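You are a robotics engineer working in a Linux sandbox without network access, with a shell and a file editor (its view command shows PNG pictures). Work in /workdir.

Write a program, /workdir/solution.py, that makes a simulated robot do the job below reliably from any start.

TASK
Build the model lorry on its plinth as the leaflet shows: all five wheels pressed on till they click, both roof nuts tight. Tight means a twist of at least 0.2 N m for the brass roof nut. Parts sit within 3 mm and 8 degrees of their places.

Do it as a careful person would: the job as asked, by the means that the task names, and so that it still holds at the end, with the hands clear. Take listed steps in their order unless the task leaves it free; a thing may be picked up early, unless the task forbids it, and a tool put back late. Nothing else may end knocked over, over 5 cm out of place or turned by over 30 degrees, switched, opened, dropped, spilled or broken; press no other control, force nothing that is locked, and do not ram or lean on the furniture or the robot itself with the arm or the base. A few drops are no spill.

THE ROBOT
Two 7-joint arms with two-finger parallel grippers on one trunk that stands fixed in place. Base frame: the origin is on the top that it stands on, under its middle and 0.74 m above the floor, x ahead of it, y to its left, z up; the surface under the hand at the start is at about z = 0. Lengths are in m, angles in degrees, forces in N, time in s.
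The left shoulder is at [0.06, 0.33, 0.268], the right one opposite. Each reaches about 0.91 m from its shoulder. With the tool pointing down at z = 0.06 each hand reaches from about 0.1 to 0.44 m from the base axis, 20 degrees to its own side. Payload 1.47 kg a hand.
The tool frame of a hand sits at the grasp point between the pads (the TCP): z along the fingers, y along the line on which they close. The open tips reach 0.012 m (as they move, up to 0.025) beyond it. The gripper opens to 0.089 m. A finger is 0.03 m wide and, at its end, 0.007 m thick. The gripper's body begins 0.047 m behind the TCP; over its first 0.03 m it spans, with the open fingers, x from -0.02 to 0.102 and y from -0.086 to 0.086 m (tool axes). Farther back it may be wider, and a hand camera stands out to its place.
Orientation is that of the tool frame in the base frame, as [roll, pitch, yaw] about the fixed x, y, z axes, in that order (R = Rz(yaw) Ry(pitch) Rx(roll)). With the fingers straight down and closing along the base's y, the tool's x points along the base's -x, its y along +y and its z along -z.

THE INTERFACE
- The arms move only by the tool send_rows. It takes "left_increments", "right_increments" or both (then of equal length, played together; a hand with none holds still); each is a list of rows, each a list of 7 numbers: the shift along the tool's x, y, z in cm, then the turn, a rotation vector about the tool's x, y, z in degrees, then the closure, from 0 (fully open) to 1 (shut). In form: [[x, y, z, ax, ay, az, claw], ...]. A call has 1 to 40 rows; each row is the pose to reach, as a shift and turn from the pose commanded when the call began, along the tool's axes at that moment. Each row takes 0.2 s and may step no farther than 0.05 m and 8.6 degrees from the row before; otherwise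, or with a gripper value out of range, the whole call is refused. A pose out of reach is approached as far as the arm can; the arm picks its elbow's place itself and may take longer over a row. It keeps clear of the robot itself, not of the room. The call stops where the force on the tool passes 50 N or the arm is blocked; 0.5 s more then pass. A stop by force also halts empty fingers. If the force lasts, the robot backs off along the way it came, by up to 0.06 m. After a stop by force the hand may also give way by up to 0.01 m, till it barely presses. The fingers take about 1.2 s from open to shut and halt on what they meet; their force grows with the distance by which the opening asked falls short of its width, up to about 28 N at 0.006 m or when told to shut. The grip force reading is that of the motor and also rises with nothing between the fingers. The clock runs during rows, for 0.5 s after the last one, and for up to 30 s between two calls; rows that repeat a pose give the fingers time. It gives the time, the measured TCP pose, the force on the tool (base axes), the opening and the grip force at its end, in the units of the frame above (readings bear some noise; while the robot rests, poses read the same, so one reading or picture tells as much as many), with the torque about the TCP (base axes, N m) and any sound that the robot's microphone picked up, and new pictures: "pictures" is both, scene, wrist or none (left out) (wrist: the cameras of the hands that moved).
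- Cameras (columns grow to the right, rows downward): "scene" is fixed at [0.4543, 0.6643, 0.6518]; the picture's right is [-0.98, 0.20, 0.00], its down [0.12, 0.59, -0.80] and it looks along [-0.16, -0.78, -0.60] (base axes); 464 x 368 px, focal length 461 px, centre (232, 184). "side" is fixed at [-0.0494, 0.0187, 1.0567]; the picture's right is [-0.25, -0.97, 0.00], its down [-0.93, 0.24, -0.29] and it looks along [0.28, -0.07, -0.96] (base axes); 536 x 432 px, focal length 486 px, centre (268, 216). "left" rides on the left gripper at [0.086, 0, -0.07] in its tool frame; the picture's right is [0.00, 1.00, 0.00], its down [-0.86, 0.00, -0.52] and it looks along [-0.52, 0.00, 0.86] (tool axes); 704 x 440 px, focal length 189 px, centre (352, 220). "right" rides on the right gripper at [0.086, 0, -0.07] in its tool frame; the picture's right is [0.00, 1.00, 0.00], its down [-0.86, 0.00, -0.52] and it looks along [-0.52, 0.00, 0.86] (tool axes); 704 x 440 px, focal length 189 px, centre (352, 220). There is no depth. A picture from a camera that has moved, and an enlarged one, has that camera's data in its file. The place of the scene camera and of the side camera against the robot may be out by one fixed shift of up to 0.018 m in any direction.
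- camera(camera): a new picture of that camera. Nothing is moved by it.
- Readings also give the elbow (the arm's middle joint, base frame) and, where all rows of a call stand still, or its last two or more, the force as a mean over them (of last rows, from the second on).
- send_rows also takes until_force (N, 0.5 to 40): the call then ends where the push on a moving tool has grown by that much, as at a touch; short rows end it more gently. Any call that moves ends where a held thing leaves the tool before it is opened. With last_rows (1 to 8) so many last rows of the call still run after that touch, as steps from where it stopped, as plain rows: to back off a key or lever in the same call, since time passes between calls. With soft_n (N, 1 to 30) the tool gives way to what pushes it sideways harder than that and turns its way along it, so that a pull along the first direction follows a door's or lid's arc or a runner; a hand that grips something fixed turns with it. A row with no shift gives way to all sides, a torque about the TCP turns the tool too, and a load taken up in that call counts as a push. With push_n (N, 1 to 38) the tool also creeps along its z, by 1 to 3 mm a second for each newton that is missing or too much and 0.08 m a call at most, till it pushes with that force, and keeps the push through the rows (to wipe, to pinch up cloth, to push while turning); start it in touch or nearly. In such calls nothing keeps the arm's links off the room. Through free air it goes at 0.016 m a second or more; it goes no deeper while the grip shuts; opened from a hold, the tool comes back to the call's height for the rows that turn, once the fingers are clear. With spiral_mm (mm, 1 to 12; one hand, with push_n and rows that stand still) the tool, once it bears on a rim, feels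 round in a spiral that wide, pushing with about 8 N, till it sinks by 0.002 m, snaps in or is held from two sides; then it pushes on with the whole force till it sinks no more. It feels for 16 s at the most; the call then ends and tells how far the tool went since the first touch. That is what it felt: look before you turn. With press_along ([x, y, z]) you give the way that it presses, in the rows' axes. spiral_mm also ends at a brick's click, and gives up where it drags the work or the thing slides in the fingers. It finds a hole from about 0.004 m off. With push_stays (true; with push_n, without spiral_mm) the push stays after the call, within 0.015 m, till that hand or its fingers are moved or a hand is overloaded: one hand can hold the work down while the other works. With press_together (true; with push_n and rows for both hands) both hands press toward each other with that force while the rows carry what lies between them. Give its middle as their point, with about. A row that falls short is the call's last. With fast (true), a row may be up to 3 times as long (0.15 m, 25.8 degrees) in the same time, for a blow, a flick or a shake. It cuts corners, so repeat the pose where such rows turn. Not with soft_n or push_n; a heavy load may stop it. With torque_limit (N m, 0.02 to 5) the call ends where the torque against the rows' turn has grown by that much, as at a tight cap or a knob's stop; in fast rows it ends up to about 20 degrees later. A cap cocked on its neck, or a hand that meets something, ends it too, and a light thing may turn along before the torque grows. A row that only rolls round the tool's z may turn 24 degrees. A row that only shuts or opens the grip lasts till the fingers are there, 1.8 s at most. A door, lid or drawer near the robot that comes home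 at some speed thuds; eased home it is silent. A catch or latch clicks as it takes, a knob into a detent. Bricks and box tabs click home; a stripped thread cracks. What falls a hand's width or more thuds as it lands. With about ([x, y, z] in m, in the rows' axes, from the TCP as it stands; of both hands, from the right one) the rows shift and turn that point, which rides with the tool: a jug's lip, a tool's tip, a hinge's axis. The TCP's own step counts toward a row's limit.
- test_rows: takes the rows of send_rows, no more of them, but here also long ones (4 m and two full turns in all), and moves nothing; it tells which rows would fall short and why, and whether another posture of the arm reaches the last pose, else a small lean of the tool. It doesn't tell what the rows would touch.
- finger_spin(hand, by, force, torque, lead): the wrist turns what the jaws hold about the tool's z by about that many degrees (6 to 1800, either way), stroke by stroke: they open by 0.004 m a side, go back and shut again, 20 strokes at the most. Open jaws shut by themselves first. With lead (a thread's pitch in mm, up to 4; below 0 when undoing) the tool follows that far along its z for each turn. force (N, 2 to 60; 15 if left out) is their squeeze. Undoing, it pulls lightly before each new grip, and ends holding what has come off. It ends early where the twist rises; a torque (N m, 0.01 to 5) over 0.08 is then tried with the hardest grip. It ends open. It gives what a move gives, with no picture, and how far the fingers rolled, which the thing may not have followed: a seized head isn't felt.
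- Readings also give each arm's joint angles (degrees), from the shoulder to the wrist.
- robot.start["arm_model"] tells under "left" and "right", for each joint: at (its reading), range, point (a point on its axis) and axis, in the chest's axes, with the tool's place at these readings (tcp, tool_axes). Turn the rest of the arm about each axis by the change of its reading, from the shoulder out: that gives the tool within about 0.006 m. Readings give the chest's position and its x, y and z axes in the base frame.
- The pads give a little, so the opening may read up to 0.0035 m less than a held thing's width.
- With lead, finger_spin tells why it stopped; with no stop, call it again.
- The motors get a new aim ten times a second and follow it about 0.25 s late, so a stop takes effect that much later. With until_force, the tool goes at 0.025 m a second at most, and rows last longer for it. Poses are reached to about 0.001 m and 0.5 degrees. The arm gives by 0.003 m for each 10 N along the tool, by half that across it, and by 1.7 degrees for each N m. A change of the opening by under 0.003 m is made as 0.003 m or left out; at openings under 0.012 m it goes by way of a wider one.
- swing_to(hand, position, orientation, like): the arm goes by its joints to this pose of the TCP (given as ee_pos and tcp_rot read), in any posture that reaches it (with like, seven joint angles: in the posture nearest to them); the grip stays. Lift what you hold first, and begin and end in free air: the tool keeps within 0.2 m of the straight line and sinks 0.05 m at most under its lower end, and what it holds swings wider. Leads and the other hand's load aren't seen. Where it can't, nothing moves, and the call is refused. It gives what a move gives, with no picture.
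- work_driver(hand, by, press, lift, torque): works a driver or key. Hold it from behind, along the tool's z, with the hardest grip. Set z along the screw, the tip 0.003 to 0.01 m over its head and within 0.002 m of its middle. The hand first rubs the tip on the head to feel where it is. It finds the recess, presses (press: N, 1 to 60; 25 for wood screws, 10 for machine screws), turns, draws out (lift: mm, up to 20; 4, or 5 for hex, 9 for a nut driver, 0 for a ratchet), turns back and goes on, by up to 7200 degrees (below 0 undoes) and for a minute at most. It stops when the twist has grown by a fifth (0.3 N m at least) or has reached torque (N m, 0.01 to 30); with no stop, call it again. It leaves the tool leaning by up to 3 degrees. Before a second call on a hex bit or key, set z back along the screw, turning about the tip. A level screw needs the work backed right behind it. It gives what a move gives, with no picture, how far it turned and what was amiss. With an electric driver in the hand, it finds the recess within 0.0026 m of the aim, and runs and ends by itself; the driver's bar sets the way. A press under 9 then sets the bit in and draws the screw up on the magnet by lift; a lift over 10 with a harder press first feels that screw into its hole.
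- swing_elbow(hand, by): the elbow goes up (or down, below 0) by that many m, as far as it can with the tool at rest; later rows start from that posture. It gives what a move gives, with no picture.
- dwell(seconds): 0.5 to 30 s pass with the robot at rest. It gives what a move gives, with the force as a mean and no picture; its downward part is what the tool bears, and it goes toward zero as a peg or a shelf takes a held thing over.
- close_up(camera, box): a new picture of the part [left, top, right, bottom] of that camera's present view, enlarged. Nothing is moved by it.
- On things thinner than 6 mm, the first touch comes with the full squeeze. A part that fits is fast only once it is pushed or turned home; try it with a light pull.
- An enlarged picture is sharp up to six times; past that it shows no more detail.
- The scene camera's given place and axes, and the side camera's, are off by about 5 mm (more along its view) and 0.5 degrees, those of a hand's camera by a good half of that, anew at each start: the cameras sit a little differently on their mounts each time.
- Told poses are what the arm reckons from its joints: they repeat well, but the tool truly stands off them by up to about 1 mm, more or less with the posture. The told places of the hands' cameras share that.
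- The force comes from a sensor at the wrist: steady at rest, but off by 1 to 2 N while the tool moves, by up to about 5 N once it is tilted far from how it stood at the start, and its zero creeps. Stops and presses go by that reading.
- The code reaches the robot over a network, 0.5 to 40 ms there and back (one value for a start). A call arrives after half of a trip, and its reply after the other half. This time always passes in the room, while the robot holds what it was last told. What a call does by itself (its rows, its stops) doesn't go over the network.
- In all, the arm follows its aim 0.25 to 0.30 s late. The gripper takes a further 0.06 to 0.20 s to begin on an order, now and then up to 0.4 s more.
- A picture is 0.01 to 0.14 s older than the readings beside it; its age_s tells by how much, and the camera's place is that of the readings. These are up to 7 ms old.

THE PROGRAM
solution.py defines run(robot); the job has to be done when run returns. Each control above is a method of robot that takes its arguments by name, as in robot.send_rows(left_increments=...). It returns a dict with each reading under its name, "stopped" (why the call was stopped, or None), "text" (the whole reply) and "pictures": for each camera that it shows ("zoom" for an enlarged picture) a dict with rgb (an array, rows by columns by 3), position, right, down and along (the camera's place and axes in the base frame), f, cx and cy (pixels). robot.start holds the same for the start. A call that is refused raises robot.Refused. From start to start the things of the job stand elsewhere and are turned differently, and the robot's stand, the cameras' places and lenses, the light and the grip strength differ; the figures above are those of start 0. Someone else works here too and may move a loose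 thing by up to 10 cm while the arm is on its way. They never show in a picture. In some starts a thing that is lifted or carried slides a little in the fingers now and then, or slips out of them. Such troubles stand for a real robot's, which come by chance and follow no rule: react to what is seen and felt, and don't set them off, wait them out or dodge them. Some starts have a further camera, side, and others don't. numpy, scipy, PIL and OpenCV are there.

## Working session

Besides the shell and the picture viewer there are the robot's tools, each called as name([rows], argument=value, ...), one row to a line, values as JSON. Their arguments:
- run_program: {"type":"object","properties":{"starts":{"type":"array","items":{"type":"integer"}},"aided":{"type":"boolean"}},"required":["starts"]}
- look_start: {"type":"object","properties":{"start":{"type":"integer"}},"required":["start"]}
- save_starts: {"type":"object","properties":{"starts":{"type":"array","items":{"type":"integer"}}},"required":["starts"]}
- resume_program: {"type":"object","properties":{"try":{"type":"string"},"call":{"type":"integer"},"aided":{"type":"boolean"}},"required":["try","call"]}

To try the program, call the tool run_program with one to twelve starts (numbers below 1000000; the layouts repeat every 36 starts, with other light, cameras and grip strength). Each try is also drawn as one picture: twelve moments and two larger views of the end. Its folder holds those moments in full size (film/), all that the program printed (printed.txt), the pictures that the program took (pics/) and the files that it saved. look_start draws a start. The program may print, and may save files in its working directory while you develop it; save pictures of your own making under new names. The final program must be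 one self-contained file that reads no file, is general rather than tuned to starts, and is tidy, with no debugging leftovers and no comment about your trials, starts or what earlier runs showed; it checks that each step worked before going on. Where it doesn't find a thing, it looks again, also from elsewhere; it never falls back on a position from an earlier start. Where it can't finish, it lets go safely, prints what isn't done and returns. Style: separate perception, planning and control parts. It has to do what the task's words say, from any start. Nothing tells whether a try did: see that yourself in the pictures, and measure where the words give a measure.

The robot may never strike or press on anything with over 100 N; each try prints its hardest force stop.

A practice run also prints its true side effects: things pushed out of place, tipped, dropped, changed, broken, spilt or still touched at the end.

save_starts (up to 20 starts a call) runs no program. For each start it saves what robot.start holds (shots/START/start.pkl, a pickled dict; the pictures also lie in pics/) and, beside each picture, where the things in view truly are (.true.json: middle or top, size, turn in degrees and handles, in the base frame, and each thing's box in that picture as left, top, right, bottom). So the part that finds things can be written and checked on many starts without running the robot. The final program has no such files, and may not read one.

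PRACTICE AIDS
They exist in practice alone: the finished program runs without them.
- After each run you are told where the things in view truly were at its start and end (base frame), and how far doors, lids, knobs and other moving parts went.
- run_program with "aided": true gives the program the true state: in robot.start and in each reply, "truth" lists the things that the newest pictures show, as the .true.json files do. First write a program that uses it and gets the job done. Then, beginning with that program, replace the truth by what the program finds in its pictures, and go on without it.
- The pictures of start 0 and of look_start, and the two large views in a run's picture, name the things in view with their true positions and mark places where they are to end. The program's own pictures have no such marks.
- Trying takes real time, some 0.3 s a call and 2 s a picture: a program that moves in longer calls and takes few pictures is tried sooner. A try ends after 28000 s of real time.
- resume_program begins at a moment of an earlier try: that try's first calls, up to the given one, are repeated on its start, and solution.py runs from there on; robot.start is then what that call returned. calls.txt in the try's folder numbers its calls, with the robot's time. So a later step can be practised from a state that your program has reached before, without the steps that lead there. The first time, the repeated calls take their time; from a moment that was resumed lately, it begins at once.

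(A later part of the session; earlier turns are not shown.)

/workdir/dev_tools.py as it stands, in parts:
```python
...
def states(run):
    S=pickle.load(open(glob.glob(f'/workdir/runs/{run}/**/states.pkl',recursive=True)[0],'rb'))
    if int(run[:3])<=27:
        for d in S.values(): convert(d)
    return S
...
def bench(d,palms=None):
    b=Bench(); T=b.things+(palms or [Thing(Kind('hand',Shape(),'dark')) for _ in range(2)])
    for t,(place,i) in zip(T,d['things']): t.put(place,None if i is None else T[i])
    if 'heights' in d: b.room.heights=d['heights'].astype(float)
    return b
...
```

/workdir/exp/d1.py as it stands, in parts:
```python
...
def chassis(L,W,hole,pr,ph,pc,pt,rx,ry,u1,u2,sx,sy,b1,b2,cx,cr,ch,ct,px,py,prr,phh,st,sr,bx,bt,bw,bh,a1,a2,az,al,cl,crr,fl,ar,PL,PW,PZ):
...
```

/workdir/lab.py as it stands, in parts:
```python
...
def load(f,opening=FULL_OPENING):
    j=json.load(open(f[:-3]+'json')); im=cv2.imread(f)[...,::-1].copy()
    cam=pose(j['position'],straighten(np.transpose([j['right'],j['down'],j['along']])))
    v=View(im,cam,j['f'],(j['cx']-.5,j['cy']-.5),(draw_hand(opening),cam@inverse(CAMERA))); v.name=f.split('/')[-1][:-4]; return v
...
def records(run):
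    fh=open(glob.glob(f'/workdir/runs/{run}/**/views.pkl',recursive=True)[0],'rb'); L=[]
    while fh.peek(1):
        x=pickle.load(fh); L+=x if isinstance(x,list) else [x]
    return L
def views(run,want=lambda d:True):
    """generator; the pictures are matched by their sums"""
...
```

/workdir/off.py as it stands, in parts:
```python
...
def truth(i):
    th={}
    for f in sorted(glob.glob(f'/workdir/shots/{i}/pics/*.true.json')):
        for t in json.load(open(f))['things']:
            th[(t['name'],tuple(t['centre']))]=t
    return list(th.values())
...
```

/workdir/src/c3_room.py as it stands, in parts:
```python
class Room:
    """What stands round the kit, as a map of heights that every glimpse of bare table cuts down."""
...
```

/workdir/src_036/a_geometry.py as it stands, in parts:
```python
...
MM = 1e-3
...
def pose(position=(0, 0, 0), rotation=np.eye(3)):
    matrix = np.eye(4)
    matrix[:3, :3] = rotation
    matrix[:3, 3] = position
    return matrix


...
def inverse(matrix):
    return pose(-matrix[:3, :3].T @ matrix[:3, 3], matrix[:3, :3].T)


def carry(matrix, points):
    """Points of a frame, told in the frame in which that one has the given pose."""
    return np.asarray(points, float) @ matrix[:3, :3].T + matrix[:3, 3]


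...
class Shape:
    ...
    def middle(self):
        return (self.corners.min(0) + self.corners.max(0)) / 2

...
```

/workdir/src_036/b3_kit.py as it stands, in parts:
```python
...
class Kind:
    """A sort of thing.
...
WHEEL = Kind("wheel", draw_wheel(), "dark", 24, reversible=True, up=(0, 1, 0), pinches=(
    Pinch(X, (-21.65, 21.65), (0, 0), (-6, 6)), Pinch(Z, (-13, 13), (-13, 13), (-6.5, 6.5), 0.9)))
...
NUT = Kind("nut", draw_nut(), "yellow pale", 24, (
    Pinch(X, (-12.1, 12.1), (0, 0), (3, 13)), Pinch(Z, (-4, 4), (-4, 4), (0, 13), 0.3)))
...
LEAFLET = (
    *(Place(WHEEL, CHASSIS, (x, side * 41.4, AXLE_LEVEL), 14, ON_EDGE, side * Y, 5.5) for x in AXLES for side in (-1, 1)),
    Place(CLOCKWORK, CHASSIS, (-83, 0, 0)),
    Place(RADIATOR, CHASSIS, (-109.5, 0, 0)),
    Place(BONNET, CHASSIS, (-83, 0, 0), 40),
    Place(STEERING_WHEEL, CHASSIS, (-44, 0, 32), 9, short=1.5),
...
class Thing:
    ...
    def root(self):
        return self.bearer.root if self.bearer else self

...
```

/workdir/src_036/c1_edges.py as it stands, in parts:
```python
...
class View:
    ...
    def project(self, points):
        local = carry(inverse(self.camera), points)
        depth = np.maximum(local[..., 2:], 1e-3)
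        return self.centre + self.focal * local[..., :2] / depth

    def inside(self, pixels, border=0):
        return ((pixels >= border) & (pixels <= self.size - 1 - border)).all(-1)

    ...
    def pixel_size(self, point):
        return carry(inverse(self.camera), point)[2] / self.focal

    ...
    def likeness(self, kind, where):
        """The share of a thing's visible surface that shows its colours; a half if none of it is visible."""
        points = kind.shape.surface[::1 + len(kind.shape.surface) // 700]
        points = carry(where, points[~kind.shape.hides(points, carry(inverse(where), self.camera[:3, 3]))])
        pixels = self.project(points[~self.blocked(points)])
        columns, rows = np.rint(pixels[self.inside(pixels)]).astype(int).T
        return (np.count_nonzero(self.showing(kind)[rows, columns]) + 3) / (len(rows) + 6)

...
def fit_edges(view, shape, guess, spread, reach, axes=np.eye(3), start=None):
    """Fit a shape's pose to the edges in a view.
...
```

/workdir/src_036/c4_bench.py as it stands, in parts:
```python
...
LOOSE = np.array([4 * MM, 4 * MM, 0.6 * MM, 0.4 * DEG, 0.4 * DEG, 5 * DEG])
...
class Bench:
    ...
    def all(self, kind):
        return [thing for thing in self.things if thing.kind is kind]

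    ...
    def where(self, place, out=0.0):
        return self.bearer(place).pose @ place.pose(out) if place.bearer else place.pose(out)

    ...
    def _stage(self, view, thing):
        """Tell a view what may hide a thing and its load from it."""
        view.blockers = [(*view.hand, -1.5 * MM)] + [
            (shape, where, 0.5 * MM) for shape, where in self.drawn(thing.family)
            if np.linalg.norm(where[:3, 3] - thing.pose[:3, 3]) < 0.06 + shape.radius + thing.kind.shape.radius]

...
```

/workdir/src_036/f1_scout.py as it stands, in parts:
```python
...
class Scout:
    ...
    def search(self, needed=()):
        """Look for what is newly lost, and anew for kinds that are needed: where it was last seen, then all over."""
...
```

```bash
cd /workdir
awk '$1>=205 && $1<=246' runs/036_start11/log.txt | cut -c1-150; echo; awk '$1>=250 && $1<=287' runs/036_start60/log.txt | cut -c1-150; grep -n "def draw_wheel" -A16 src/b1_shapes.py; grep -n "def draw_chassis" -A32 src/b1_shapes.py; grep -n "AXLE\|PILLARS" src/b1_shapes.py | head -4
```

```text
205     measure wheel s 0.60 m 0.000 c 0.40 [-0.2 -0.   0.1 -0.   0.2 -0.1] err [ 1.   0.3 -1.6]
205     measure chassis s 0.84 m 0.000 c 0.86 [-0.8  0.5 -0.5  0.1  0.1  0.1] err [-0.1  0.5 -1.7]
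208     measure wheel s 0.55 m 0.000 c 0.42 [ 0.   0.  -0.1 -0.   0.2  0. ] err [ 0.9  0.4 -1.2]
208     measure chassis s 0.83 m 0.000 c 0.85 [-0.8 -0.3  0.3 -0.   0.  -0.4] err [ 0.1  0.2 -1.4]
208     out 11.6 aside 0.8 turn 0.4 F [ 2.1 -1.8 -1.5] 
210     measure wheel s 0.60 m 0.000 c 0.41 [-0.  -0.1  0.  -0.  -0.1  0. ] err [ 0.3  0.4 -1.5]
210     measure chassis s 0.84 m 0.000 c 0.85 [-0.1  0.2 -0.1  0.   0.   0. ] err [-1.   0.5 -1.4]
213     measure wheel s 0.50 m 0.000 c 0.44 [ 0.1  0.1 -0.1 -0.  -0.   0.1] err [ 1.2  0.7 -2.2]
213     measure chassis s 0.67 m 0.000 c 0.85 [-1.  -0.5 -0.1  0.   0.1 -0.6] err [ 0.  -0.1 -1.5]
213     out 12.7 aside 0.7 turn 0.6 F [ 2.9 -1.9 -1.2] 
215     measure wheel s 0.61 m 0.000 c 0.42 [-0.1 -0.   0.1 -0.  -0.  -0. ] err [ 0.8  0.2 -1.6]
215     measure chassis s 0.85 m 0.000 c 0.89 [-0.2  0.1 -0.1 -0.1 -0.1 -0. ] err [-0.2  0.  -1.6]
218     measure wheel s 0.53 m 0.000 c 0.42 [ 0. -0.  0.  0.  0.  0.] err [ 1.   0.4 -1.4]
218     measure chassis s 0.83 m 0.000 c 0.88 [-1.3 -0.6  0.  -0.   0.  -0.7] err [-0.6  0.5 -1.6]
218     out 11.0 aside 0.8 turn 0.8 F [ 0.5 -0.1 -0.7] 
222     measure chassis s 0.54 m 0.000 c 0.72 [-1.8 -0.7  0.1  0.1 -0.2 -0.9] err [-0.4 -0.2 -1.5]
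222     measure wheel s 0.32 m 0.000 c 0.37 [ 0.7 -0.3 -1.1  0.1  0.9 -2.2] err [-0.4 -1.6 -1.2]
222 SETBACK the wheel is not where it was
227     measure wheel s 0.61 m 0.000 c 0.39 [ 1.4  0.8 -0.4  0.6 16.8  4.5] err [ 0.2 -0.4 -0.4]
227   put right lean 21 [ 27  -1   0 120  10  80 -64] cost 0.01 ret 0.00 sweep 0
233     measure chassis s 0.69 m 0.000 c 0.70 [-0.5 -0.1 -0.6 -0.1  0.1 -0. ] err [-0.8 -0.2 -1.3]
235 SETBACK the right hand did not arrive: stopped in row 2 (right hand): the force on the tool changed by as much as was asked; the commanded pose no
235   put right lean 21 [ 27  -1   0 120  10  80 116] cost 0.46 ret 0.00 sweep 0
242     measure chassis s 0.70 m 0.000 c 0.75 [ 0.2  0.3 -0.5  0.1 -0.  -0.1] err [-0.7  0.  -1.2]
244 SETBACK the right hand did not arrive: stopped in row 2 (right hand): the force on the tool changed by as much as was asked; the commanded pose no
244   put left lean 21 [ -48   30    0   79  -15   86 -133] cost 0.96 ret 0.00 sweep 0

251   identify 0.79 wheel [ 290. -135.   20.] [ 0. -0.  1.] |
251   plan wheel [122. 223.  26.] to chassis w 43.3 tip [0. 6. 3.] total 3.34 left lean 47 [-37 -15   0 140 -15 100 143] cost 1.35 ret 0.06 sweep 0
259     measure wheel rack s 0.50 m 0.000 c 0.84 [-0.4 -0.5  0.1 -0.2 -0.3  0.4] 
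259     measure wheel s 0.76 m 0.000 c 0.22 [ 0.3 -0.3  0.8 -0.  -1.1 -0. ] err [ 0.5 -1.6  0.5]
262     grip 43.6 (43.3) 26.5
263   put left lean 45 [ -75   50    0   51   23  119 -148] cost 1.12 ret 0.00 sweep 0
264    REFUSED swing_to [ 75.  50.  -0.  51. -23. 119. 148.] it found no way there; nothing moved
264    REFUSED swing_to [ 55.  17.   1.  96.  -4. 109.   2.] it found no way there; nothing moved
270     measure wheel s 0.48 m 0.000 c 0.75 [-0.   0.3 -0.   0.9 -0.2 -0.1] err [ 0.3 -0.  -1.3]
270     measure chassis s 0.68 m 0.000 c 0.77 [-0.4 -0.2  0.2 -0.2  0.   0.2] err [ 0.6  0.2 -0.5]
272 SETBACK the left hand did not arrive: stopped in row 2 (left hand): the force on the tool changed by as much as was asked; the commanded pose now 
272   put left lean 45 [ -75   50    0   51   22  119 -148] cost 2.11 ret 0.00 sweep 0
277     measure wheel s 0.51 m 0.000 c 0.75 [ 0.   0.   0.2  0.1 -0.   0. ] err [-0.1 -0.7 -0.8]
277     measure chassis s 0.68 m 0.000 c 0.78 [ 0.1 -0.   0.2 -0.1  0.  -0.1] err [ 0.7  0.2 -0.5]
279 SETBACK the left hand did not arrive: stopped in row 2 (left hand): the force on the tool changed by as much as was asked; the commanded pose now 
279   put left lean 45 [ -75   50    0   51   22  119 -148] cost 3.22 ret 0.00 sweep 0
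284     measure wheel s 0.52 m 0.000 c 0.73 [-0.   0.  -0.   0.1 -0.   0. ] err [-0.1  0.  -0.6]
284     measure chassis s 0.68 m 0.000 c 0.77 [-0.1 -0.   0.3 -0.1  0.   0.1] err [ 0.7  0.2 -0.5]
286 SETBACK the left hand did not arrive: stopped in row 2 (left hand): the force on the tool changed by as much as was asked; the commanded pose now 
286   put left lean 47 [-37 -15   0 140 -15 100 142] cost 1.46 ret 0.06 sweep 0
287    REFUSED swing_to [  37.  -15.   -0.  140.   15.  100. -142.] it found no way there; nothing moved
40:def draw_wheel():
41-    shape = Shape(1.0)
42-    shape.rod((0, 0, 0), 21.6, (-4.7, 4.7))
43-    shape.rod((0, 0, 0), 19.6, (-6.5, 6.5))
44-    for side, radius in itertools.product((-1, 1), (15.55, 4.45, 2.75)):
45-        shape.ring((0, 0, side * 6.5), radius)
46-    return shape
47-
48-
49-def draw_clockwork():
50-    shape = Shape(1.0)
51-    shape.box((-16.9, 16.9), (-16.9, 16.9), (22.4, 24), trim=3)
52-    shape.box((-16.9, 16.9), (-16.9, 16.9), (0, 1.6), trim=3)
53-    shape.rod((0, 0, 0), 13, (1.6, 22.4), rims=(False, False))
54-    shape.rod((0, 0, 0), 2.5, (24, 35.3))
55-    shape.ring((0, 0, 37), 1.2)
56-    for side in (-1, 1):
20:def draw_chassis():
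21-    shape = Shape(2.0)
22-    shape.box((-116, 116), (-31.75, 31.75), (-17, 0))
23-    shape.box((-128, 128), (-55, 55), (-56, -42.6), trim=4)
24-    for x, y in itertools.product(grid(18), grid(5)):
25-        shape.ring((x, y, 0), 2.03)
26-    for x, y in DECK_PINS:
27-        shape.rod((x, y, 0), 2, (0, 10), rims=(False, False))
28-    shape.box((-61.35, -59.85), (-25.4, 25.4), (0, 27.7), trim=2)
29-    shape.rod((-44, 0, 0), 3.25, (0, 32))
30-    shape.rod((-44, 0, 0), 2, (32, 40), rims=(False, False))
31-    for x, y in PILLARS:
32-        shape.rod((x, y, 0), 4.45, (0, 66.3))
33-        shape.rod((x, y, 0), 2.9, (66.3, 76.5), rims=(False, False))
34-    for x, side in itertools.product(AXLES, (-1, 1)):
35-        shape.rod((x, 0, AXLE_LEVEL), 4.85, (side * 31.75, side * 34.7), axis=1)
36-        shape.rod((x, 0, AXLE_LEVEL), 2, (side * 34.7, side * 48.5), axis=1, rims=(False, False))
37-    return shape
38-
39-
40-def draw_wheel():
41-    shape = Shape(1.0)
42-    shape.rod((0, 0, 0), 21.6, (-4.7, 4.7))
43-    shape.rod((0, 0, 0), 19.6, (-6.5, 6.5))
44-    for side, radius in itertools.product((-1, 1), (15.55, 4.45, 2.75)):
45-        shape.ring((0, 0, side * 6.5), radius)
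46-    return shape
47-
48-
49-def draw_clockwork():
50-    shape = Shape(1.0)
51-    shape.box((-16.9, 16.9), (-16.9, 16.9), (22.4, 24), trim=3)
52-    shape.box((-16.9, 16.9), (-16.9, 16.9), (0, 1.6), trim=3)
10:AXLES = (-82.9, 70.1)
11:AXLE_LEVEL = -11
13:PILLARS = ((-27, -26), (-27, 26))
31:    for x, y in PILLARS:
```

```bash
cd /workdir && cat > exp/t.py <<'EOF'
from lab import *
import dev_tools as D
for f in sorted(glob.glob('runs/036_*/log.txt')):
    run=f.split('/')[1]; R=records(run); step=None; out=[]
    for l in open(f):
        m=re.search(r'STEP (\d+)',l)
        if m: step=int(m.group(1))
        if step is not None and step<4 and (re.match(r'\d+ +out ',l) or 'released out' in l):
            c=int(l.split()[0]); now=[d for d in R if d['call']<=c][-1]; nxt=[d for d in R if d['call']>c]
            if not nxt: continue
            T=list(nxt[0]['state']['things']); T[-2:]=now['state']['things'][-2:]
            b=D.bench({'things':T}); S=LEAFLET[step]
            if b.chassis.mounting is None: continue
            W=[w for w in b.all(WHEEL) if w.root.mounting is not None]; w=min(W,key=lambda w:np.linalg.norm(w.pose[:3,3]-b.where(S)[:3,3]))
            p=(carry(inverse(b.chassis.pose),w.pose[:3,3])-np.multiply(S.spot,MM))/MM
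            if np.abs(p).max()<20: out.append('%d%s(%.1f %.1f %.1f)'%(step,'R' if 'released' in l else 'h',p[0],p[1]*S.way[1],p[2]))
    print(run[4:],' '.join(out))
EOF
OMP_NUM_THREADS=1 timeout 500 python -m exp.t
```

```text
start10 0h(-0.4 5.0 0.6) 0R(-0.2 5.2 -0.1) 0R(0.0 0.0 -0.0) 1h(-0.2 5.1 0.4) 1R(-0.1 4.6 -0.6) 1R(0.0 -0.0 0.0) 2h(-0.2 5.6 0.0) 2R(-0.1 5.7 -0.3) 2R(0.0 -0.0 -0.0) 3h(0.2 5.2 0.2) 3R(0.2 4.7 -0.6) 3R(0.0 -0.0 0.0)
start11 0h(0.1 5.5 0.2) 0R(0.0 5.2 -1.2) 0R(0.0 -0.0 -0.0) 1h(-0.4 5.8 0.1) 1R(-0.1 5.7 -1.0) 1R(0.0 -0.0 -0.0) 2h(0.1 5.7 -0.2) 2R(-0.0 5.6 0.0) 2R(0.0 -0.0 -0.0) 3h(-0.5 11.6 -0.7) 3h(-0.6 12.7 -0.4) 3h(1.0 6.8 -0.5) 3h(0.2 11.6 0.8) 3h(0.1 5.6 -0.1) 3R(-0.0 5.8 -0.4) 3R(0.0 -0.0 -0.0)
start22 0h(0.0 5.5 -0.2) 0R(-0.1 5.3 -0.6) 0R(0.0 -0.0 -0.0) 1h(-0.0 5.3 -0.3) 1R(-0.1 5.4 -0.4) 1R(-0.0 0.0 -0.0) 2h(0.4 5.6 -0.6) 2R(0.0 5.6 -0.8) 2R(0.0 -0.0 0.0) 3h(-0.2 11.7 -0.7) 3h(-0.1 5.9 -0.3) 3R(-0.1 5.9 -0.3) 3R(0.0 0.0 -0.0)
start37 0h(-0.3 5.3 -0.3) 0R(-0.2 5.2 -0.5) 0R(0.0 0.0 0.0) 1h(0.2 5.3 -0.4) 1R(-0.1 5.6 -0.8) 1R(0.0 -0.0 -0.0) 2h(-0.0 5.4 0.1) 2R(-0.1 5.7 -1.1) 2R(-0.0 -0.0 0.0) 3h(-0.3 5.0 -0.2)
start38 0h(0.0 5.4 -0.2) 0R(-0.1 5.5 -0.6) 0R(0.0 0.0 -0.0) 1h(0.0 4.8 -0.4) 1R(-0.2 5.0 -0.9) 1R(0.0 -0.0 -0.0) 2h(-0.1 5.0 -0.6) 2R(-0.0 4.9 -1.4) 2R(-0.0 -0.0 -0.0) 3h(0.3 5.5 0.2) 3R(0.1 5.1 -0.9) 3R(0.0 -0.0 -0.0)
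start43 0h(-0.1 6.5 -0.4) 0R(-0.1 6.1 -1.0) 0R(-0.0 -0.0 -0.0) 1h(0.1 6.0 -0.2) 1R(0.0 5.6 -0.8) 1R(-0.0 -0.0 -0.0) 2h(-0.2 11.6 -0.1) 2h(-0.1 12.1 0.4) 2h(0.5 12.2 0.3) 2h(-0.5 12.3 0.1) 2h(-0.4 12.4 0.7) 2h(0.1 6.2 -0.8) 2R(-0.5 7.4 -0.8) 2R(0.0 -0.0 -0.0) 3h(0.2 5.5 0.1) 3R(-0.0 5.4 -1.0) 3R(0.0 -0.0 -0.0)
start45 0h(0.0 5.6 0.1) 0R(0.0 5.7 -0.4) 0R(0.0 -0.0 -0.0) 1h(-0.1 5.6 0.0) 1R(-0.1 5.6 -0.7) 1R(0.0 -0.0 0.0) 2h(-0.2 6.0 0.1) 2R(-0.0 5.5 -0.5) 2R(0.0 -0.0 0.0) 3h(0.3 5.5 0.2) 3R(0.2 6.2 -0.9) 3R(0.0 -0.0 -0.0)
start5 0h(-0.0 5.8 0.3) 0R(-0.1 5.9 -0.3) 0R(0.0 -0.0 -0.0) 1h(-0.0 5.5 0.8) 1R(-0.2 5.5 -0.5) 1R(0.0 -0.0 0.0) 2h(-0.3 11.8 0.3) 2h(-0.3 11.6 0.1) 2h(0.2 11.6 -0.2) 2h(-1.3 12.4 0.3) 2h(-0.8 12.9 1.1) 2h(-0.1 6.4 -0.2) 2R(-0.2 6.4 -0.3) 2R(0.0 0.0 -0.0) 3h(0.3 5.7 -0.4) 3R(0.2 5.8 -0.7) 3R(0.0 -0.0 -0.0)
start51 0h(0.3 5.3 -0.3) 0R(0.1 4.9 -1.1) 0R(0.0 0.0 -0.0) 1h(-0.2 5.3 -0.4) 1R(-0.0 5.3 -1.1) 1R(0.0 0.0 0.0) 2h(-0.2 5.5 -0.4) 2R(-0.1 5.2 -0.6) 2R(-0.0 -0.0 0.0) 3h(-0.7 5.3 -0.6) 3R(-0.1 5.3 -0.7)
start60 0h(0.3 5.6 -0.6) 0R(-0.0 5.8 -0.7) 0R(-0.0 0.0 -0.0) 1h(-0.9 8.8 0.7)
start63 0h(-0.2 5.1 0.2) 0R(-0.2 5.4 -0.5) 0R(-0.0 -0.0 -0.0) 1h(-0.0 5.6 -0.1) 1R(-0.2 5.8 -0.6) 1R(-0.0 -0.0 -0.0) 2h(0.0 5.3 0.0) 2R(-0.1 5.6 -0.6) 2R(0.0 0.0 -0.0) 3h(-0.3 6.1 -0.3) 3R(-0.2 6.0 -0.9) 3R(0.0 0.0 -0.0)
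start69 0h(-0.0 5.8 -0.4) 0R(0.0 5.9 -0.8) 0R(0.0 0.0 -0.0) 1h(-0.5 5.7 0.0) 1R(-0.2 5.9 -0.4) 1R(-0.0 0.0 0.0) 2h(-0.1 5.8 0.0) 2R(-0.1 5.7 -0.5) 2R(0.0 -0.0 0.0) 3h(0.0 6.0 -0.0) 3R(-0.1 6.0 -1.1) 3R(0.0 -0.0 0.0)
```

```bash
cd /workdir && cat > exp/t.py <<'EOF'
from lab import *
import dev_tools as D
rows=[]
for f in sorted(glob.glob('runs/03[456]_*/log.txt')):
    run=f.split('/')[1]; step=None; S=D.states(run); k0=min(k for k in S if k!='end'); Rm=D.bench(S[k0]).chassis.pose[:3,:3]
    w=c=None; first=True; lean=None
    for l in open(f):
        m=re.search(r'STEP (\d+)',l)
        if m:
            step=int(m.group(1)); first=True; Rm=D.bench(S[int(l.split()[0])]).chassis.pose[:3,:3] if int(l.split()[0]) in S and D.bench(S[int(l.split()[0])]).chassis.mounting is not None else Rm
        if step is None or step>3: continue
        if ' put ' in l: lean=' '.join(l.split()[2:5])
        if 'plan wheel' in l: tip=l[l.index('tip'):l.index('total')]
        m=re.search(r'measure (wheel|chassis) s.*err \[(.*)\]',l)
        if m:
            e=np.array(m.group(2).split(),float)
            if m.group(1)=='wheel': w=e
            else: c=e
        if re.match(r'\d+ +out ',l) and first:
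            first=False; o=float(l.split()[2]); d=Rm.T@(w-c); rows.append((d[0],d[2],o,step,run,lean,tip,w[2],c[2]))
A=np.array([r[:4] for r in rows]); print(len(A),'mean',A[:,:2].mean(0),'sd',A[:,:2].std(0))
for s in range(4): print(s,A[A[:,3]==s,:2].mean(0),A[A[:,3]==s,:2].std(0))
for r in sorted(rows,key=lambda r:r[1]):
    if r[2]>10.3 or abs(r[1]-A[:,1].mean())>.55: print('x %.1f z %.1f out %.1f'%r[:3],*r[3:])
print(np.sort(A[:,2]))
EOF
OMP_NUM_THREADS=1 timeout 500 python -m exp.t
```

```text
91 mean [0.007  0.3273] sd [0.3877 0.4903]
0 [0.0645 0.3792] [0.37   0.4555]
1 [-0.1163  0.387 ] [0.4403 0.494 ]
2 [0.0909 0.2823] [0.3612 0.4829]
3 [-0.0105  0.2453] [0.326  0.5167]
x 0.1 z -0.8 out 9.4 2 034_start6 left lean 0 tip [ 0. -8. -8.]  -2.5 -1.7
x -0.3 z -0.7 out 10.0 1 034_start6 left lean 0 tip [ 0. -8.  8.]  -2.4 -1.7
x 0.3 z -0.7 out 10.0 3 035_start6 left lean 0 tip [ 0. -8. -8.]  -2.4 -1.7
x 0.1 z -0.7 out 9.3 3 034_start20 left lean 0 tip [ 0. -8. -8.]  -2.4 -1.7
x -0.5 z -0.6 out 9.8 0 034_start20 left lean 0 tip [ 0. -8.  8.]  -2.2 -1.6
x -0.2 z -0.5 out 9.2 2 035_start10 right lean 0 tip [ 0. -8. -8.]  -1.5 -1.0
x 0.2 z -0.5 out 9.5 1 034_start20 left lean 21 tip [ 0. -4. -6.]  -2.0 -1.5
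x -0.4 z -0.4 out 10.0 0 034_start6 left lean 0 tip [ 0. -8.  8.]  -1.9 -1.5
x -0.4 z -0.4 out 10.5 2 035_start6 left lean 0 tip [ 0. -8. -8.]  -2.5 -2.1
x 0.9 z -0.3 out 8.5 2 034_start13 right lean 0 tip [ 0. -8.  8.]  -0.9 -0.6
x -0.5 z -0.3 out 10.3 3 034_start6 left lean 0 tip [ 0. -8. -8.]  -1.9 -1.6
x -0.2 z -0.3 out 10.0 3 036_start5 left lean 0 tip [ 0. -8. -8.]  -1.1 -0.8
x -0.2 z -0.3 out 10.2 1 036_start63 right lean 21 tip [ 0. -4. -6.]  -0.8 -0.5
x -0.4 z -0.2 out 11.6 2 036_start43 right lean 15 tip [ 0. -1.  9.]  -0.9 -0.7
x 0.3 z -0.2 out 10.5 3 036_start69 right lean 0 tip [ 0. -8. -8.]  -1.3 -1.1
x 0.4 z -0.1 out 11.8 2 036_start5 right lean 15 tip [ 0. -4.  9.]  -0.6 -0.5
x -0.2 z 0.2 out 11.6 3 036_start11 right lean 0 tip [ 0. -8. -8.]  -1.2 -1.4
x -0.1 z 0.5 out 11.2 2 035_start5 left lean 15 tip [ 0. -8.  8.]  -0.0 -0.5
x 0.2 z 0.6 out 10.4 1 035_start22 right lean 0 tip [ 0. -8.  8.]  -0.5 -1.1
x 0.2 z 0.6 out 10.6 0 036_start43 right lean 21 tip [ 0. -4. -6.]  0.0 -0.6
x -0.0 z 0.6 out 12.1 0 035_start5 right lean 0 tip [ 0. -8.  8.]  -0.3 -0.9
x -0.5 z 0.9 out 9.2 0 036_start45 left lean 15 tip [ 0. -7. -6.]  -0.3 -1.2
x 0.1 z 0.9 out 9.7 2 034_start11 right lean 21 tip [ 0. -7. -6.]  -0.5 -1.4
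x -0.8 z 0.9 out 8.9 1 034_start5 right lean 0 tip [ 0. -8.  8.]  0.0 -0.9
x 0.5 z 1.0 out 11.7 3 036_start22 right lean 0 tip [ 0. -8.  8.]  -0.1 -1.1
x 0.1 z 1.0 out 10.4 3 036_start38 right lean 15 tip [ 0. -1.  9.]  0.6 -0.4
x -0.1 z 1.0 out 8.9 0 036_start10 right lean 15 tip [ 0. -7. -6.]  -0.4 -1.4
x 0.4 z 1.0 out 10.1 2 035_start22 right lean 0 tip [ 0. -8.  8.]  -0.1 -1.1
x 0.3 z 1.0 out 9.0 2 036_start11 right lean 21 tip [ 0. -7. -6.]  -0.5 -1.5
x 0.6 z 1.0 out 9.6 1 036_start43 right lean 0 tip [ 0. -8.  8.]  -0.1 -1.1
x 0.4 z 1.1 out 10.6 0 036_start11 right lean 0 tip [ 0. -8.  8.]  -0.5 -1.6
x 0.3 z 1.2 out 9.9 1 036_start10 right lean 0 tip [ 0. -8.  8.]  -0.7 -1.9
x -0.3 z 1.2 out 9.2 0 036_start63 right lean 15 tip [ 0. -7. -6.]  0.4 -0.8
x -1.4 z 1.3 out 8.8 1 036_start60 right lean 0 tip [ 11. -10.   0.]  1.4 0.1
x -0.3 z 1.3 out 10.6 3 036_start37 left lean 15 tip [ 0. -4.  9.]  0.8 -0.5
[ 8.4  8.5  8.6  8.8  8.8  8.8  8.9  8.9  8.9  8.9  8.9  9.   9.   9.1  9.1  9.2  9.2  9.2  9.2  9.2  9.3  9.3  9.3  9.3  9.3  9.3  9.4  9.4  9.4  9.4  9.4  9.4  9.4
  9.4  9.5  9.5  9.5  9.5  9.5  9.5  9.5  9.6  9.6  9.6  9.6  9.6  9.7  9.7  9.7  9.7  9.7  9.7  9.7  9.7  9.7  9.7  9.7  9.8  9.8  9.8  9.8  9.8  9.9  9.9  9.9  9.9
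 10.  10.  10.  10.  10.  10.1 10.1 10.2 10.2 10.2 10.2 10.3 10.4 10.4 10.5 10.5 10.6 10.6 10.6 11.2 11.6 11.6 11.7 11.8 12.1]
```

```bash
cd /workdir && awk '$1>=60 && $1<=135' runs/036_start5/log.txt | cut -c1-150; grep "identify" runs/036_start5/log.txt | awk '$1>135' | awk '$3>0.42' | cut -c1-100 | head -40; cat exp/rum.py exp/show.py
```

```text
64     measure chassis s 0.83 m 0.000 c 0.81 [-0.1 -0.   0.  -0.2  0.2 -0.1] err [-0.3  0.4 -0.7]
64   released out 0.0 aside 0.2 turn 0.0
64   plan wheel [ 319. -175.   26.] to chassis w 43.3 tip [ 0. -8.  8.] total 0.50 right lean 0 [ 30 -31   0 149   0  63  34] cost 0.07 ret 0.00 sweep
71     measure wheel rack s 0.64 m 0.000 c 0.87 [-0.3  2.9  0.3 -0.   0.3  0. ] 
71     measure wheel s 0.66 m 0.000 c 0.36 [ 0.1 -0.1  0.  -0.  -0.1  0.1] err [-0.4 -0.5 -0.3]
74     grip 43.6 (43.3) 27.3
75   put right lean 0 [-27 -20   0 140   0  60 -11] cost 0.20 ret 0.00 sweep 0
79   forgot nut
79 SETBACK the nut has been moved
110   identify 0.53 nut [393. 405.   5.] [0.6 0.  0.8] |
110   put right lean 0 [-27 -20   0 140   0  60 -11] cost 0.18 ret 0.00 sweep 0
115     measure wheel s 0.77 m 0.000 c 0.37 [-0.3  0.1  0.3 -0.  -0.1  0. ] err [-0.8  0.3 -0.6]
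115     measure chassis s 0.81 m 0.000 c 0.81 [-0.   0.1 -0.  -0.   0.  -0. ] err [-0.3  0.5 -0.8]
118     measure wheel s 0.76 m 0.000 c 0.36 [ 0.  0. -0. -0. -0. -0.] err [-0.1 -0.2  0.5]
118     measure chassis s 0.71 m 0.000 c 0.88 [-0.1 -0.   0.3  0.2  0.3 -0.1] err [-0.3  0.4 -0.5]
121     measure wheel s 0.77 m 0.000 c 0.38 [ 0.  -0.   0.   0.   0.   0.1] err [-0.1  0.5 -0.1]
121     measure chassis s 0.75 m 0.000 c 0.86 [ 0.2  0.  -0.1 -0.   0.   0.1] err [-0.2  0.4 -0.6]
121     out 9.7 aside 0.2 turn 0.2 F [-0.4  0.3  0.3] 
125     measure chassis s 0.58 m 0.000 c 0.84 [ 0.1  0.   0.  -0.1 -0.2 -0. ] err [-0.1  0.5 -0.5]
125     measure wheel s 0.62 m 0.000 c 0.38 [ 0.1 -0.1 -0.6  2.2  7.9  0.7] err [ 0.4  0.6 -0.2]
125   released out 5.9 aside 0.4 turn 8.0
125   put right lean 21 [-25  -7   0 126  -3  82 -98] cost 0.03 ret 0.00 sweep 0
132     measure chassis s 0.76 m 0.000 c 0.71 [ 0.1  0.1  0.   0.  -0.2 -0. ] err [-0.1  0.6 -0.7]
135    ! send_rows None snap
305   identify 0.81 clockwork unit [ 505. -152.    0.] [0. 0. 1.] |
343   identify 0.61 radiator [ 426. -446.   -0.] [0. 0. 1.] |
460   identify 0.58 nut [ 354. -689.    0.] [0. 0. 1.] |
692   identify 0.46 nut [389. 416.  15.] [ 0.7  0.7 -0.2] |
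717   identify 0.55 nut [389. 448.  11.] [0.7 0.6 0.3] |
733   identify 0.51 nut [387. 554.  13.] [ 1.  0. -0.] |
749   identify 0.45 nut [390. 400.  15.] [ 0.7  0.7 -0.2] |
801   identify 0.54 nut [389. 401.  11.] [0.7 0.6 0.2] |
825   identify 0.53 nut [391. 447.  13.] [ 1.   0.  -0.1] |
846   identify 0.46 nut [389. 417.  14.] [ 0.7  0.7 -0.1] |
875   identify 0.47 nut [383. 506.  14.] [ 1.   0.  -0.1] |
895   identify 0.54 nut [387. 462.  11.] [0.6 0.7 0.3] |
912   identify 0.45 nut [389. 418.  13.] [ 0.7  0.7 -0.1] |
933   identify 0.52 nut [391. 448.  13.] [ 1.   0.  -0.1] |
949   identify 0.46 nut [390. 417.  14.] [ 0.7  0.7 -0.1] |
972   identify 0.44 nut [388. 555.  14.] [ 0.7  0.7 -0.1] |
973   identify 0.52 nut [392. 448.  13.] [ 1.   0.  -0.1] |
997   identify 0.45 nut [389. 416.  14.] [ 0.7  0.7 -0.1] |
1014   identify 0.52 nut [392. 448.  13.] [ 1.   0.  -0.1] |
1039   identify 0.56 nut [388. 555.  13.] [ 1.  0. -0.] |
1057   identify 0.57 nut [389. 416.  11.] [0.6 0.7 0.2] |
1075   identify 0.46 nut [392. 463.  16.] [ 0.7  0.6 -0.3] |
1095   identify 0.53 nut [391. 555.  12.] [ 1. -0. -0.] |
1111   identify 0.46 nut [389. 400.  15.] [ 0.7  0.7 -0.2] |
1132   identify 0.55 nut [389. 400.  11.] [0.7 0.6 0.2] |
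"""rum.py run kind first last [x y z]: replay the rummaging on the close views of a run"""
from lab import *
import solution as S, dev_tools as D
run,name,a,b=sys.argv[1],sys.argv[2],int(sys.argv[3]),int(sys.argv[4]); ims=[]
def tr(tag,*x):
    if tag=='identify':
        for t,f in x[0].items(): print('    %.2f'%f.support,(carry(f.pose,t.kind.shape.middle)/MM).round(),f.pose[2,:3].round(2),end='')
S.trace=tr
for v in views(run,lambda d:a<=d['call']<=b):
    B=D.bench(v.d['state'],[Thing(Kind('hand',Shape(),'dark')) for _ in range(2)])
    parts=[t for t in B.lost if t.kind.name.startswith(name)]
    if not parts: continue
    p=parts[0]; p.last_seen=np.eye(4); t0=time.time(); print(v.d['call'],'f%.0f'%v.focal,end=' ')
    if v.focal<200: print('signs',[ (v.on_level(v.project(f.mean(0)),.01)[:2]/MM).round().tolist() for f in B.signs(v,p.kind)],end='')
    else:
        B.rummage(v,p)
        if p.mounting is not None: ims.append(overlay(bgr(v),v,p.kind.shape,p.pose))
    print(' %.1fs'%(time.time()-t0))
if ims: tile(ims[:6],2)
"""show.py run call.. : the pictures of those calls with the state that held AFTER measuring (next view's state) or before (-b)"""
from lab import *
import dev_tools as D
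args=[a for a in sys.argv[1:] if not a.startswith('-')]; run=args[0]; calls=[int(a) for a in args[1:]]
V=views(run,lambda d:not calls or d['call'] in calls); ims=[]
for v in V:
    if calls and v.d['call'] not in calls: continue
    im=(255*(bgr(v)/255.)**.75).astype(np.uint8)
    if '-n' not in sys.argv:
        palms=[Thing(Kind('hand',Shape(),'dark')) for _ in range(2)]; b=D.bench(v.d['state'],palms)
        for t in b.placed:
            b._stage(v,t); overlay(im,v,t.kind.shape,t.pose)
    if '-m' in sys.argv: im[~v.filled]//=3
    cv2.putText(im,str(v.d['call']),(3,14),0,.5,(0,255,255)); ims.append(im)
tile(ims,2 if len(ims)>1 else 1)
```

```bash
cd /workdir && grep -n "identify.*nut\|forgot" runs/036_start5/log.txt | head -6; python - <<'EOF'
from lab import *
for d in records('036_start5'):
    if 76<=d['call']<=111 or d['call']<36:
        c=d['tool']@d['mount']; print(d['call'],d['side'],round(d['f']),(c[:3,3]/MM).round(),end=' | ')
EOF
python - <<'EOF'
import sys; sys.path.insert(0,'/workdir')
from off import truth
print([(t['name'],t['centre']) for t in truth(5) if 'nut' in t['name']])
EOF
```

```text
9:26   identify 0.55 nut [ 354. -702.    0.] [0. 0. 1.] | 0.0 chassis
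10:26   identify 0.5 nut [ 339. -819.    0.] [0. 0. 1.] | 0.0 chassis
26:79   forgot nut
28:110   identify 0.53 nut [393. 405.   5.] [0.6 0.  0.8] |
226:455   forgot nut
228:460   identify 0.58 nut [ 354. -689.    0.] [0. 0. 1.] |
5 left 710 [238.  20. 410.] | 6 left 189 [239.  18. 407.] | 7 left 751 [239.  18. 407.] | 8 left 1137 [239.  18. 407.] | 9 left 1123 [239.  18. 407.] | 10 left 964 [239.  18. 407.] | 11 left 1123 [239.  18. 407.] | 13 left 189 [362.  19. 407.] | 14 left 717 [362.  19. 407.] | 15 left 967 [362.  19. 407.] | 16 left 1123 [362.  19. 407.] | 17 left 1123 [362.  19. 407.] | 19 left 189 [361. 141. 407.] | 20 left 561 [361. 141. 407.] | 21 left 1123 [361. 141. 407.] | 22 left 1123 [361. 141. 407.] | 23 left 763 [361. 141. 407.] | 24 left 1064 [361. 141. 407.] | 25 left 1127 [361. 141. 407.] | 26 left 649 [361. 141. 407.] | 30 right 710 [ 300. -416.  409.] | 31 right 189 [ 298. -418.  409.] | 32 right 400 [ 298. -418.  409.] | 33 right 1123 [ 298. -418.  409.] | 35 right 189 [ 387. -333.  409.] | 79 right 189 [ 465. -516.  280.] | 83 left 189 [ 273. -182.  408.] | 84 left 1137 [ 273. -182.  408.] | 86 left 189 [ 213. -288.  408.] | 87 left 1127 [ 213. -288.  408.] | 88 left 1137 [ 213. -288.  408.] | 89 left 1127 [ 213. -288.  408.] | 90 left 1123 [ 213. -288.  408.] | 91 left 1137 [ 213. -288.  408.] | 92 left 1123 [ 213. -288.  408.] | 93 left 1127 [ 213. -288.  408.] | 95 left 189 [ 106. -227.  408.] | 96 left 943 [ 106. -227.  408.] | 97 left 1031 [ 106. -227.  408.] | 99 left 189 [ 371. -134.  408.] | 100 left 756 [ 371. -134.  408.] | 101 left 964 [ 371. -134.  408.] | 102 left 1127 [ 371. -134.  408.] | 103 left 1137 [ 371. -134.  408.] | 104 left 1127 [ 371. -134.  408.] | 105 left 1137 [ 371. -134.  408.] | 106 left 1123 [ 371. -134.  408.] |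 107 left 1127 [ 371. -134.  408.] | 108 left 1127 [ 371. -134.  408.] | 109 left 1127 [ 371. -134.  408.] | 110 left 1137 [ 371. -134.  408.] | [('brass roof nut', [0.354, -0.692, 0.007])]
```

```bash
cd /workdir && cat > exp/t.py <<'EOF'
from lab import *
import dev_tools as D
Y_=Kind('y',NUT.shape,'yellow')
def nuts(run,want):
    out=[]
    for v in views(run,want):
        b=D.bench(v.d['state'])
        for t in b.all(NUT):
            if t.root.mounting is not None and v.inside(v.project(t.middle),60) and v.pixel_size(t.middle)<.5*MM and (t.bearer is None or t.bearer is b.chassis):
                b._stage(v,t); f=fit_edges(v,NUT.shape,t.pose,LOOSE,3*MM)
                if f.support>.4: out.append((v.d['call'],'F' if t.middle[1]>.38 and run=='036_start5' else 'T',round(v.likeness(Y_,f.pose),2),round(v.likeness(NUT,f.pose),2)))
    return out
for run in sys.argv[1:]:
    R=records(run); keep=set()
    for d in R:
        if d['f']<400: continue
        b=D.bench(d['state']); cam=inverse(d['tool']@d['mount'])
        for t in b.all(NUT):
            if t.root.mounting is not None:
                p=carry(cam,t.middle); px=d['centre']+d['f']*p[:2]/p[2]
                if p[2]>0 and (px>60).all() and (px<[644,380]).all(): keep.add(d['call'])
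    keep=set(sorted(keep)[::max(1,len(keep)//25)])
    o=nuts(run,lambda d:d['call'] in keep)
    print(run,' '.join('%s%.2f/%.2f'%x[1:] for x in o))
h=pickle.load(open('/tmp/heights_036_start5.pkl','rb')) if os.path.exists('/tmp/heights_036_start5.pkl') else None
if h is not None:
  for p in ((393,405),(389,416),(389,448),(387,554),(383,506),(387,462)):
    i,j=np.rint((np.array(p)*MM-Room.CORNER[:2])/Room.CELL).astype(int); print(p,h[i-1:i+2,j-1:j+2].round(2).tolist())
EOF
export OMP_NUM_THREADS=1; timeout 200 python -m exp.remap 036_start5 036_start51 036_start60 036_start63 >/dev/null; timeout 350 python -m exp.t 036_start5 036_start45 036_start38 036_start69 036_start63 036_start43 036_start10
```

```text
036_start5 T0.98/0.98 F0.03/0.62 F0.01/0.75 F0.38/0.38 F0.39/0.39
036_start45 T0.95/0.95 T0.94/0.94 T0.94/0.94 T0.98/0.98 T0.98/0.98 T0.98/0.98 T0.94/0.94 T0.98/0.98 T0.98/0.98 T0.98/0.98 T0.98/0.98 T0.98/0.98 T0.98/0.98
036_start38 T0.95/0.95 T0.98/0.98 T0.98/0.98 T0.98/0.98 T0.95/0.95 T0.98/0.98 T0.98/0.98 T0.98/0.98 T0.98/0.98 T0.98/0.98 T0.98/0.98
036_start69 T0.92/0.92 T0.94/0.94 T0.91/0.91 T0.93/0.93 T0.97/0.97 T0.98/0.98 T0.98/0.98 T0.82/0.83 T0.98/0.98 T0.98/0.98 T0.98/0.98 T0.98/0.98 T0.98/0.98
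036_start63 T0.94/0.94 T0.95/0.95 T0.92/0.92 T0.22/0.76 T0.92/0.92 T0.98/0.98 T0.98/0.98 T0.98/0.98 T0.98/0.98 T0.98/0.98 T0.93/0.93 T0.98/0.98 T0.90/0.90 T0.98/0.98
036_start43 T0.78/0.78 T0.93/0.93 T0.93/0.93 T0.90/0.90 T0.92/0.92 T0.91/0.91 T0.98/0.98 T0.98/0.98 T0.98/0.98 T0.98/0.98 T0.88/0.88 T0.98/0.98 T0.87/0.87 T0.98/0.98
036_start10 T0.92/0.92 T0.84/0.84 T0.88/0.88 T0.92/0.92 T0.91/0.91 T0.92/0.92 T0.91/0.91 T0.96/0.96 T0.95/0.95 T0.91/0.91 T0.70/0.70 T0.92/0.92 T0.94/0.94 T0.98/0.98 T0.98/0.98 T0.98/0.98 T0.94/0.94 T0.98/0.98 T0.98/0.98 T0.94/0.94 T0.98/0.98 T0.98/0.98 T0.98/0.98 T0.97/0.97 T0.98/0.98
(393, 405) [[0.15, 0.14, 0.12], [0.15, 0.14, 0.12], [0.0, 0.02, 0.04]]
(389, 416) [[0.14, 0.12, 0.11], [0.14, 0.12, 0.11], [0.02, 0.04, 0.08]]
(389, 448) [[0.11, 0.1, 0.09], [0.11, 0.1, 0.09], [0.0, 0.0, 0.09]]
(387, 554) [[0.04, 0.02, 0.02], [0.04, 0.02, 0.02], [0.0, 0.02, 0.01]]
(383, 506) [[0.0, 0.06, 0.05], [0.08, 0.06, 0.05], [0.06, 0.06, 0.05]]
(387, 462) [[0.1, 0.09, 0.09], [0.1, 0.09, 0.09], [0.0, 0.09, 0.08]]
```

```bash
cd /workdir && grep -n "def draw_steering_wheel" -A12 src/b1_shapes.py; grep -n "def draw_nut" -A10 src/b1_shapes.py; grep -n "steering" runs/036_start63/log.txt | cut -c1-170 | head -50
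```

```text
78:def draw_steering_wheel():
79-    shape = Shape(1.0)
80-    shape.rod((0, 0, 0), 13, (0, 9))
81-    for radius in (10.2, 6.45, 2.75):
82-        shape.ring((0, 0, 9), radius)
83-    return shape
84-
85-
86-def draw_seat():
87-    shape = Shape(1.0)
88-    shape.box((-12, 12), (-19, 19), (0, 16), bevel=1.28, trim=2)
89-    shape.box((5.1, 12), (-19, 19), (16, 40.3), bevel=1.28, trim=2)
90-    for side in (-1, 1):
128:def draw_nut():
129-    shape = Shape(0.8)
130-    shape.rod((0, 0, 0), 12.1, (3, 13))
131-    shape.rod((0, 0, 0), 6, (0, 3), rims=(False, False))
132-    shape.ring((0, 0, 13), 3.25)
133-    return shape
134-
135-
136-def draw_rack(half_x, half_y, height):
137-    shape = Shape(1.5)
138-    shape.box((-half_x, half_x), (-half_y, half_y), (0, height), trim=3)
2:8   identify 0.37 steering wheel [ 402. -264.    0.] [0. 0. 1.] | 0.32 nut
7:28   identify 0.51 steering wheel [ 400. -269.    0.] [0. 0. 1.] |
168:324 STEP 7 steering wheel clock 477.3 real 1169
169:324   plan steering wheel [ 400. -269.    4.] to chassis w 26.0 tip [0. 0. 3.] total 0.44 right lean 0 [ 10 -23   0 143   0  60 -20] cost 0.00 ret 0.00 sweep 0
170:331     measure steering wheel s 0.16 m 0.609 c 0.25 [-0.1  0.7 -0.   0.  -0.  -0. ] 
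171:331 SETBACK the steering wheel is not where it was
172:335   identify 0.67 steering wheel [ 415. -214.    9.] [-0.  0. -1.] |
173:335   plan steering wheel [ 415. -214.    5.] to TABLE [272.  41.  13.] w 26.0 tip [ 0. 10. -7.] total 2.68 right lean 60 [ -14    2    0  130   50   88 -140] cost 1.
174:341     measure steering wheel s 0.89 m 0.000 c 0.22 [ 0.3 -0.1 -0.   0.2  0.  -0. ] err [-0.2 -0.2 -0.5]
177:351     measure steering wheel s 0.65 m 0.000 c 0.88 [ 0.3 -0.3 -0.1  0.1  0.1  0. ] err [ 0.9 -0.8  0.2]
178:362   identify 0.25 steering wheel [386. 124.  13.] [1. 0. 0.] |
179:362   identify 0.29 steering wheel [386.  72.  13.] [1. 0. 0.] |
180:364   identify 0.51 steering wheel [266.  49.   9.] [-0.  0. -1.] |
181:364   plan steering wheel [266.  49.   5.] to TABLE [259.  41.  13.] w 26.0 tip [ 0. 10. -7.] total 2.90 right lean 60 [ 90   4   0 129 -58  80 134] cost 1.15 ret 0.0
182:372     measure steering wheel s 0.89 m 0.000 c 0.36 [ 2.8  0.7 -0.  -0.1 -0.3 -0. ] err [ 1.4 -0.9 -0.5]
186:382     measure steering wheel s 0.60 m 0.000 c 0.70 [ 0.6 -0.4 -0.2  0.1  0.1  0. ] err [-0.1 -0.7  0.5]
187:394   identify 0.22 steering wheel [384.  72.  13.] [1. 0. 0.] |
188:395   identify 0.61 steering wheel [246.  49.   9.] [-0.  0. -1.] |
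189:395   plan steering wheel [246.  49.   5.] to TABLE [259.  41.  13.] w 26.0 tip [ 0. 10. -7.] total 3.04 right lean 60 [  43   56   40   55  -14  136 -159] cost 1.30 
190:403     measure steering wheel s 0.91 m 0.000 c 0.15 [ 2.4 -0.2 -0.  -0.3  0.1 -0. ] err [ 0.  -0.9 -0.5]
191:403 SETBACK the steering wheel is not where it was
192:412   identify 0.6 steering wheel [246.  49.   0.] [0. 0. 1.] |
193:412   plan steering wheel [246.  49.   4.] to chassis w 26.0 tip [0. 0. 3.] total 0.57 right lean 0 [  64   -8    0  129    0   59 -146] cost 0.00 ret 0.00 sweep 0
194:420     measure steering wheel s 0.47 m 0.001 c 0.75 [ 1.5  0.2 -0.   0.1 -0.2  0. ] err [-0.4 -0.8 -0.5]
197:430     measure steering wheel s 0.53 m 0.000 c 0.86 [-0.1 -0.3 -1.6  0.4 -0.2  0. ] err [-0.9 -0.5 -0.4]
199:433     measure steering wheel s 0.58 m 0.000 c 0.88 [ 0.3  0.6  0.4 -0.2  0.1 -0. ] err [ 0.1  0.1 -0.2]
204:438     measure steering wheel s 0.57 m 0.000 c 0.82 [-0.  -0.5 -0.5 -0.9 -1.4  0. ] err [-0.3  0.2 -0.6]
```

```bash
cd /workdir && OMP_NUM_THREADS=1 timeout 200 python -m exp.show 036_start63 341 351 354 372 403 420 -n; awk '$1>=341 && $1<=364' runs/036_start63/log.txt | cut -c1-150
```

```text
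341     measure steering wheel s 0.89 m 0.000 c 0.22 [ 0.3 -0.1 -0.   0.2  0.  -0. ] err [-0.2 -0.2 -0.5]
344     grip 25.6 (26.0) 25.7
345   put right lean 30 [ 76   5   0 115 -26  77 -49] cost 1.13 ret 0.00 sweep 0
351     measure steering wheel s 0.65 m 0.000 c 0.88 [ 0.3 -0.3 -0.1  0.1  0.1  0. ] err [ 0.9 -0.8  0.2]
362   identify 0.25 steering wheel [386. 124.  13.] [1. 0. 0.] |
362   identify 0.29 steering wheel [386.  72.  13.] [1. 0. 0.] |
364   identify 0.51 steering wheel [266.  49.   9.] [-0.  0. -1.] |
364   plan steering wheel [266.  49.   5.] to TABLE [259.  41.  13.] w 26.0 tip [ 0. 10. -7.] total 2.90 right lean 60 [ 90   4   0 129 -58  80 134] c
```

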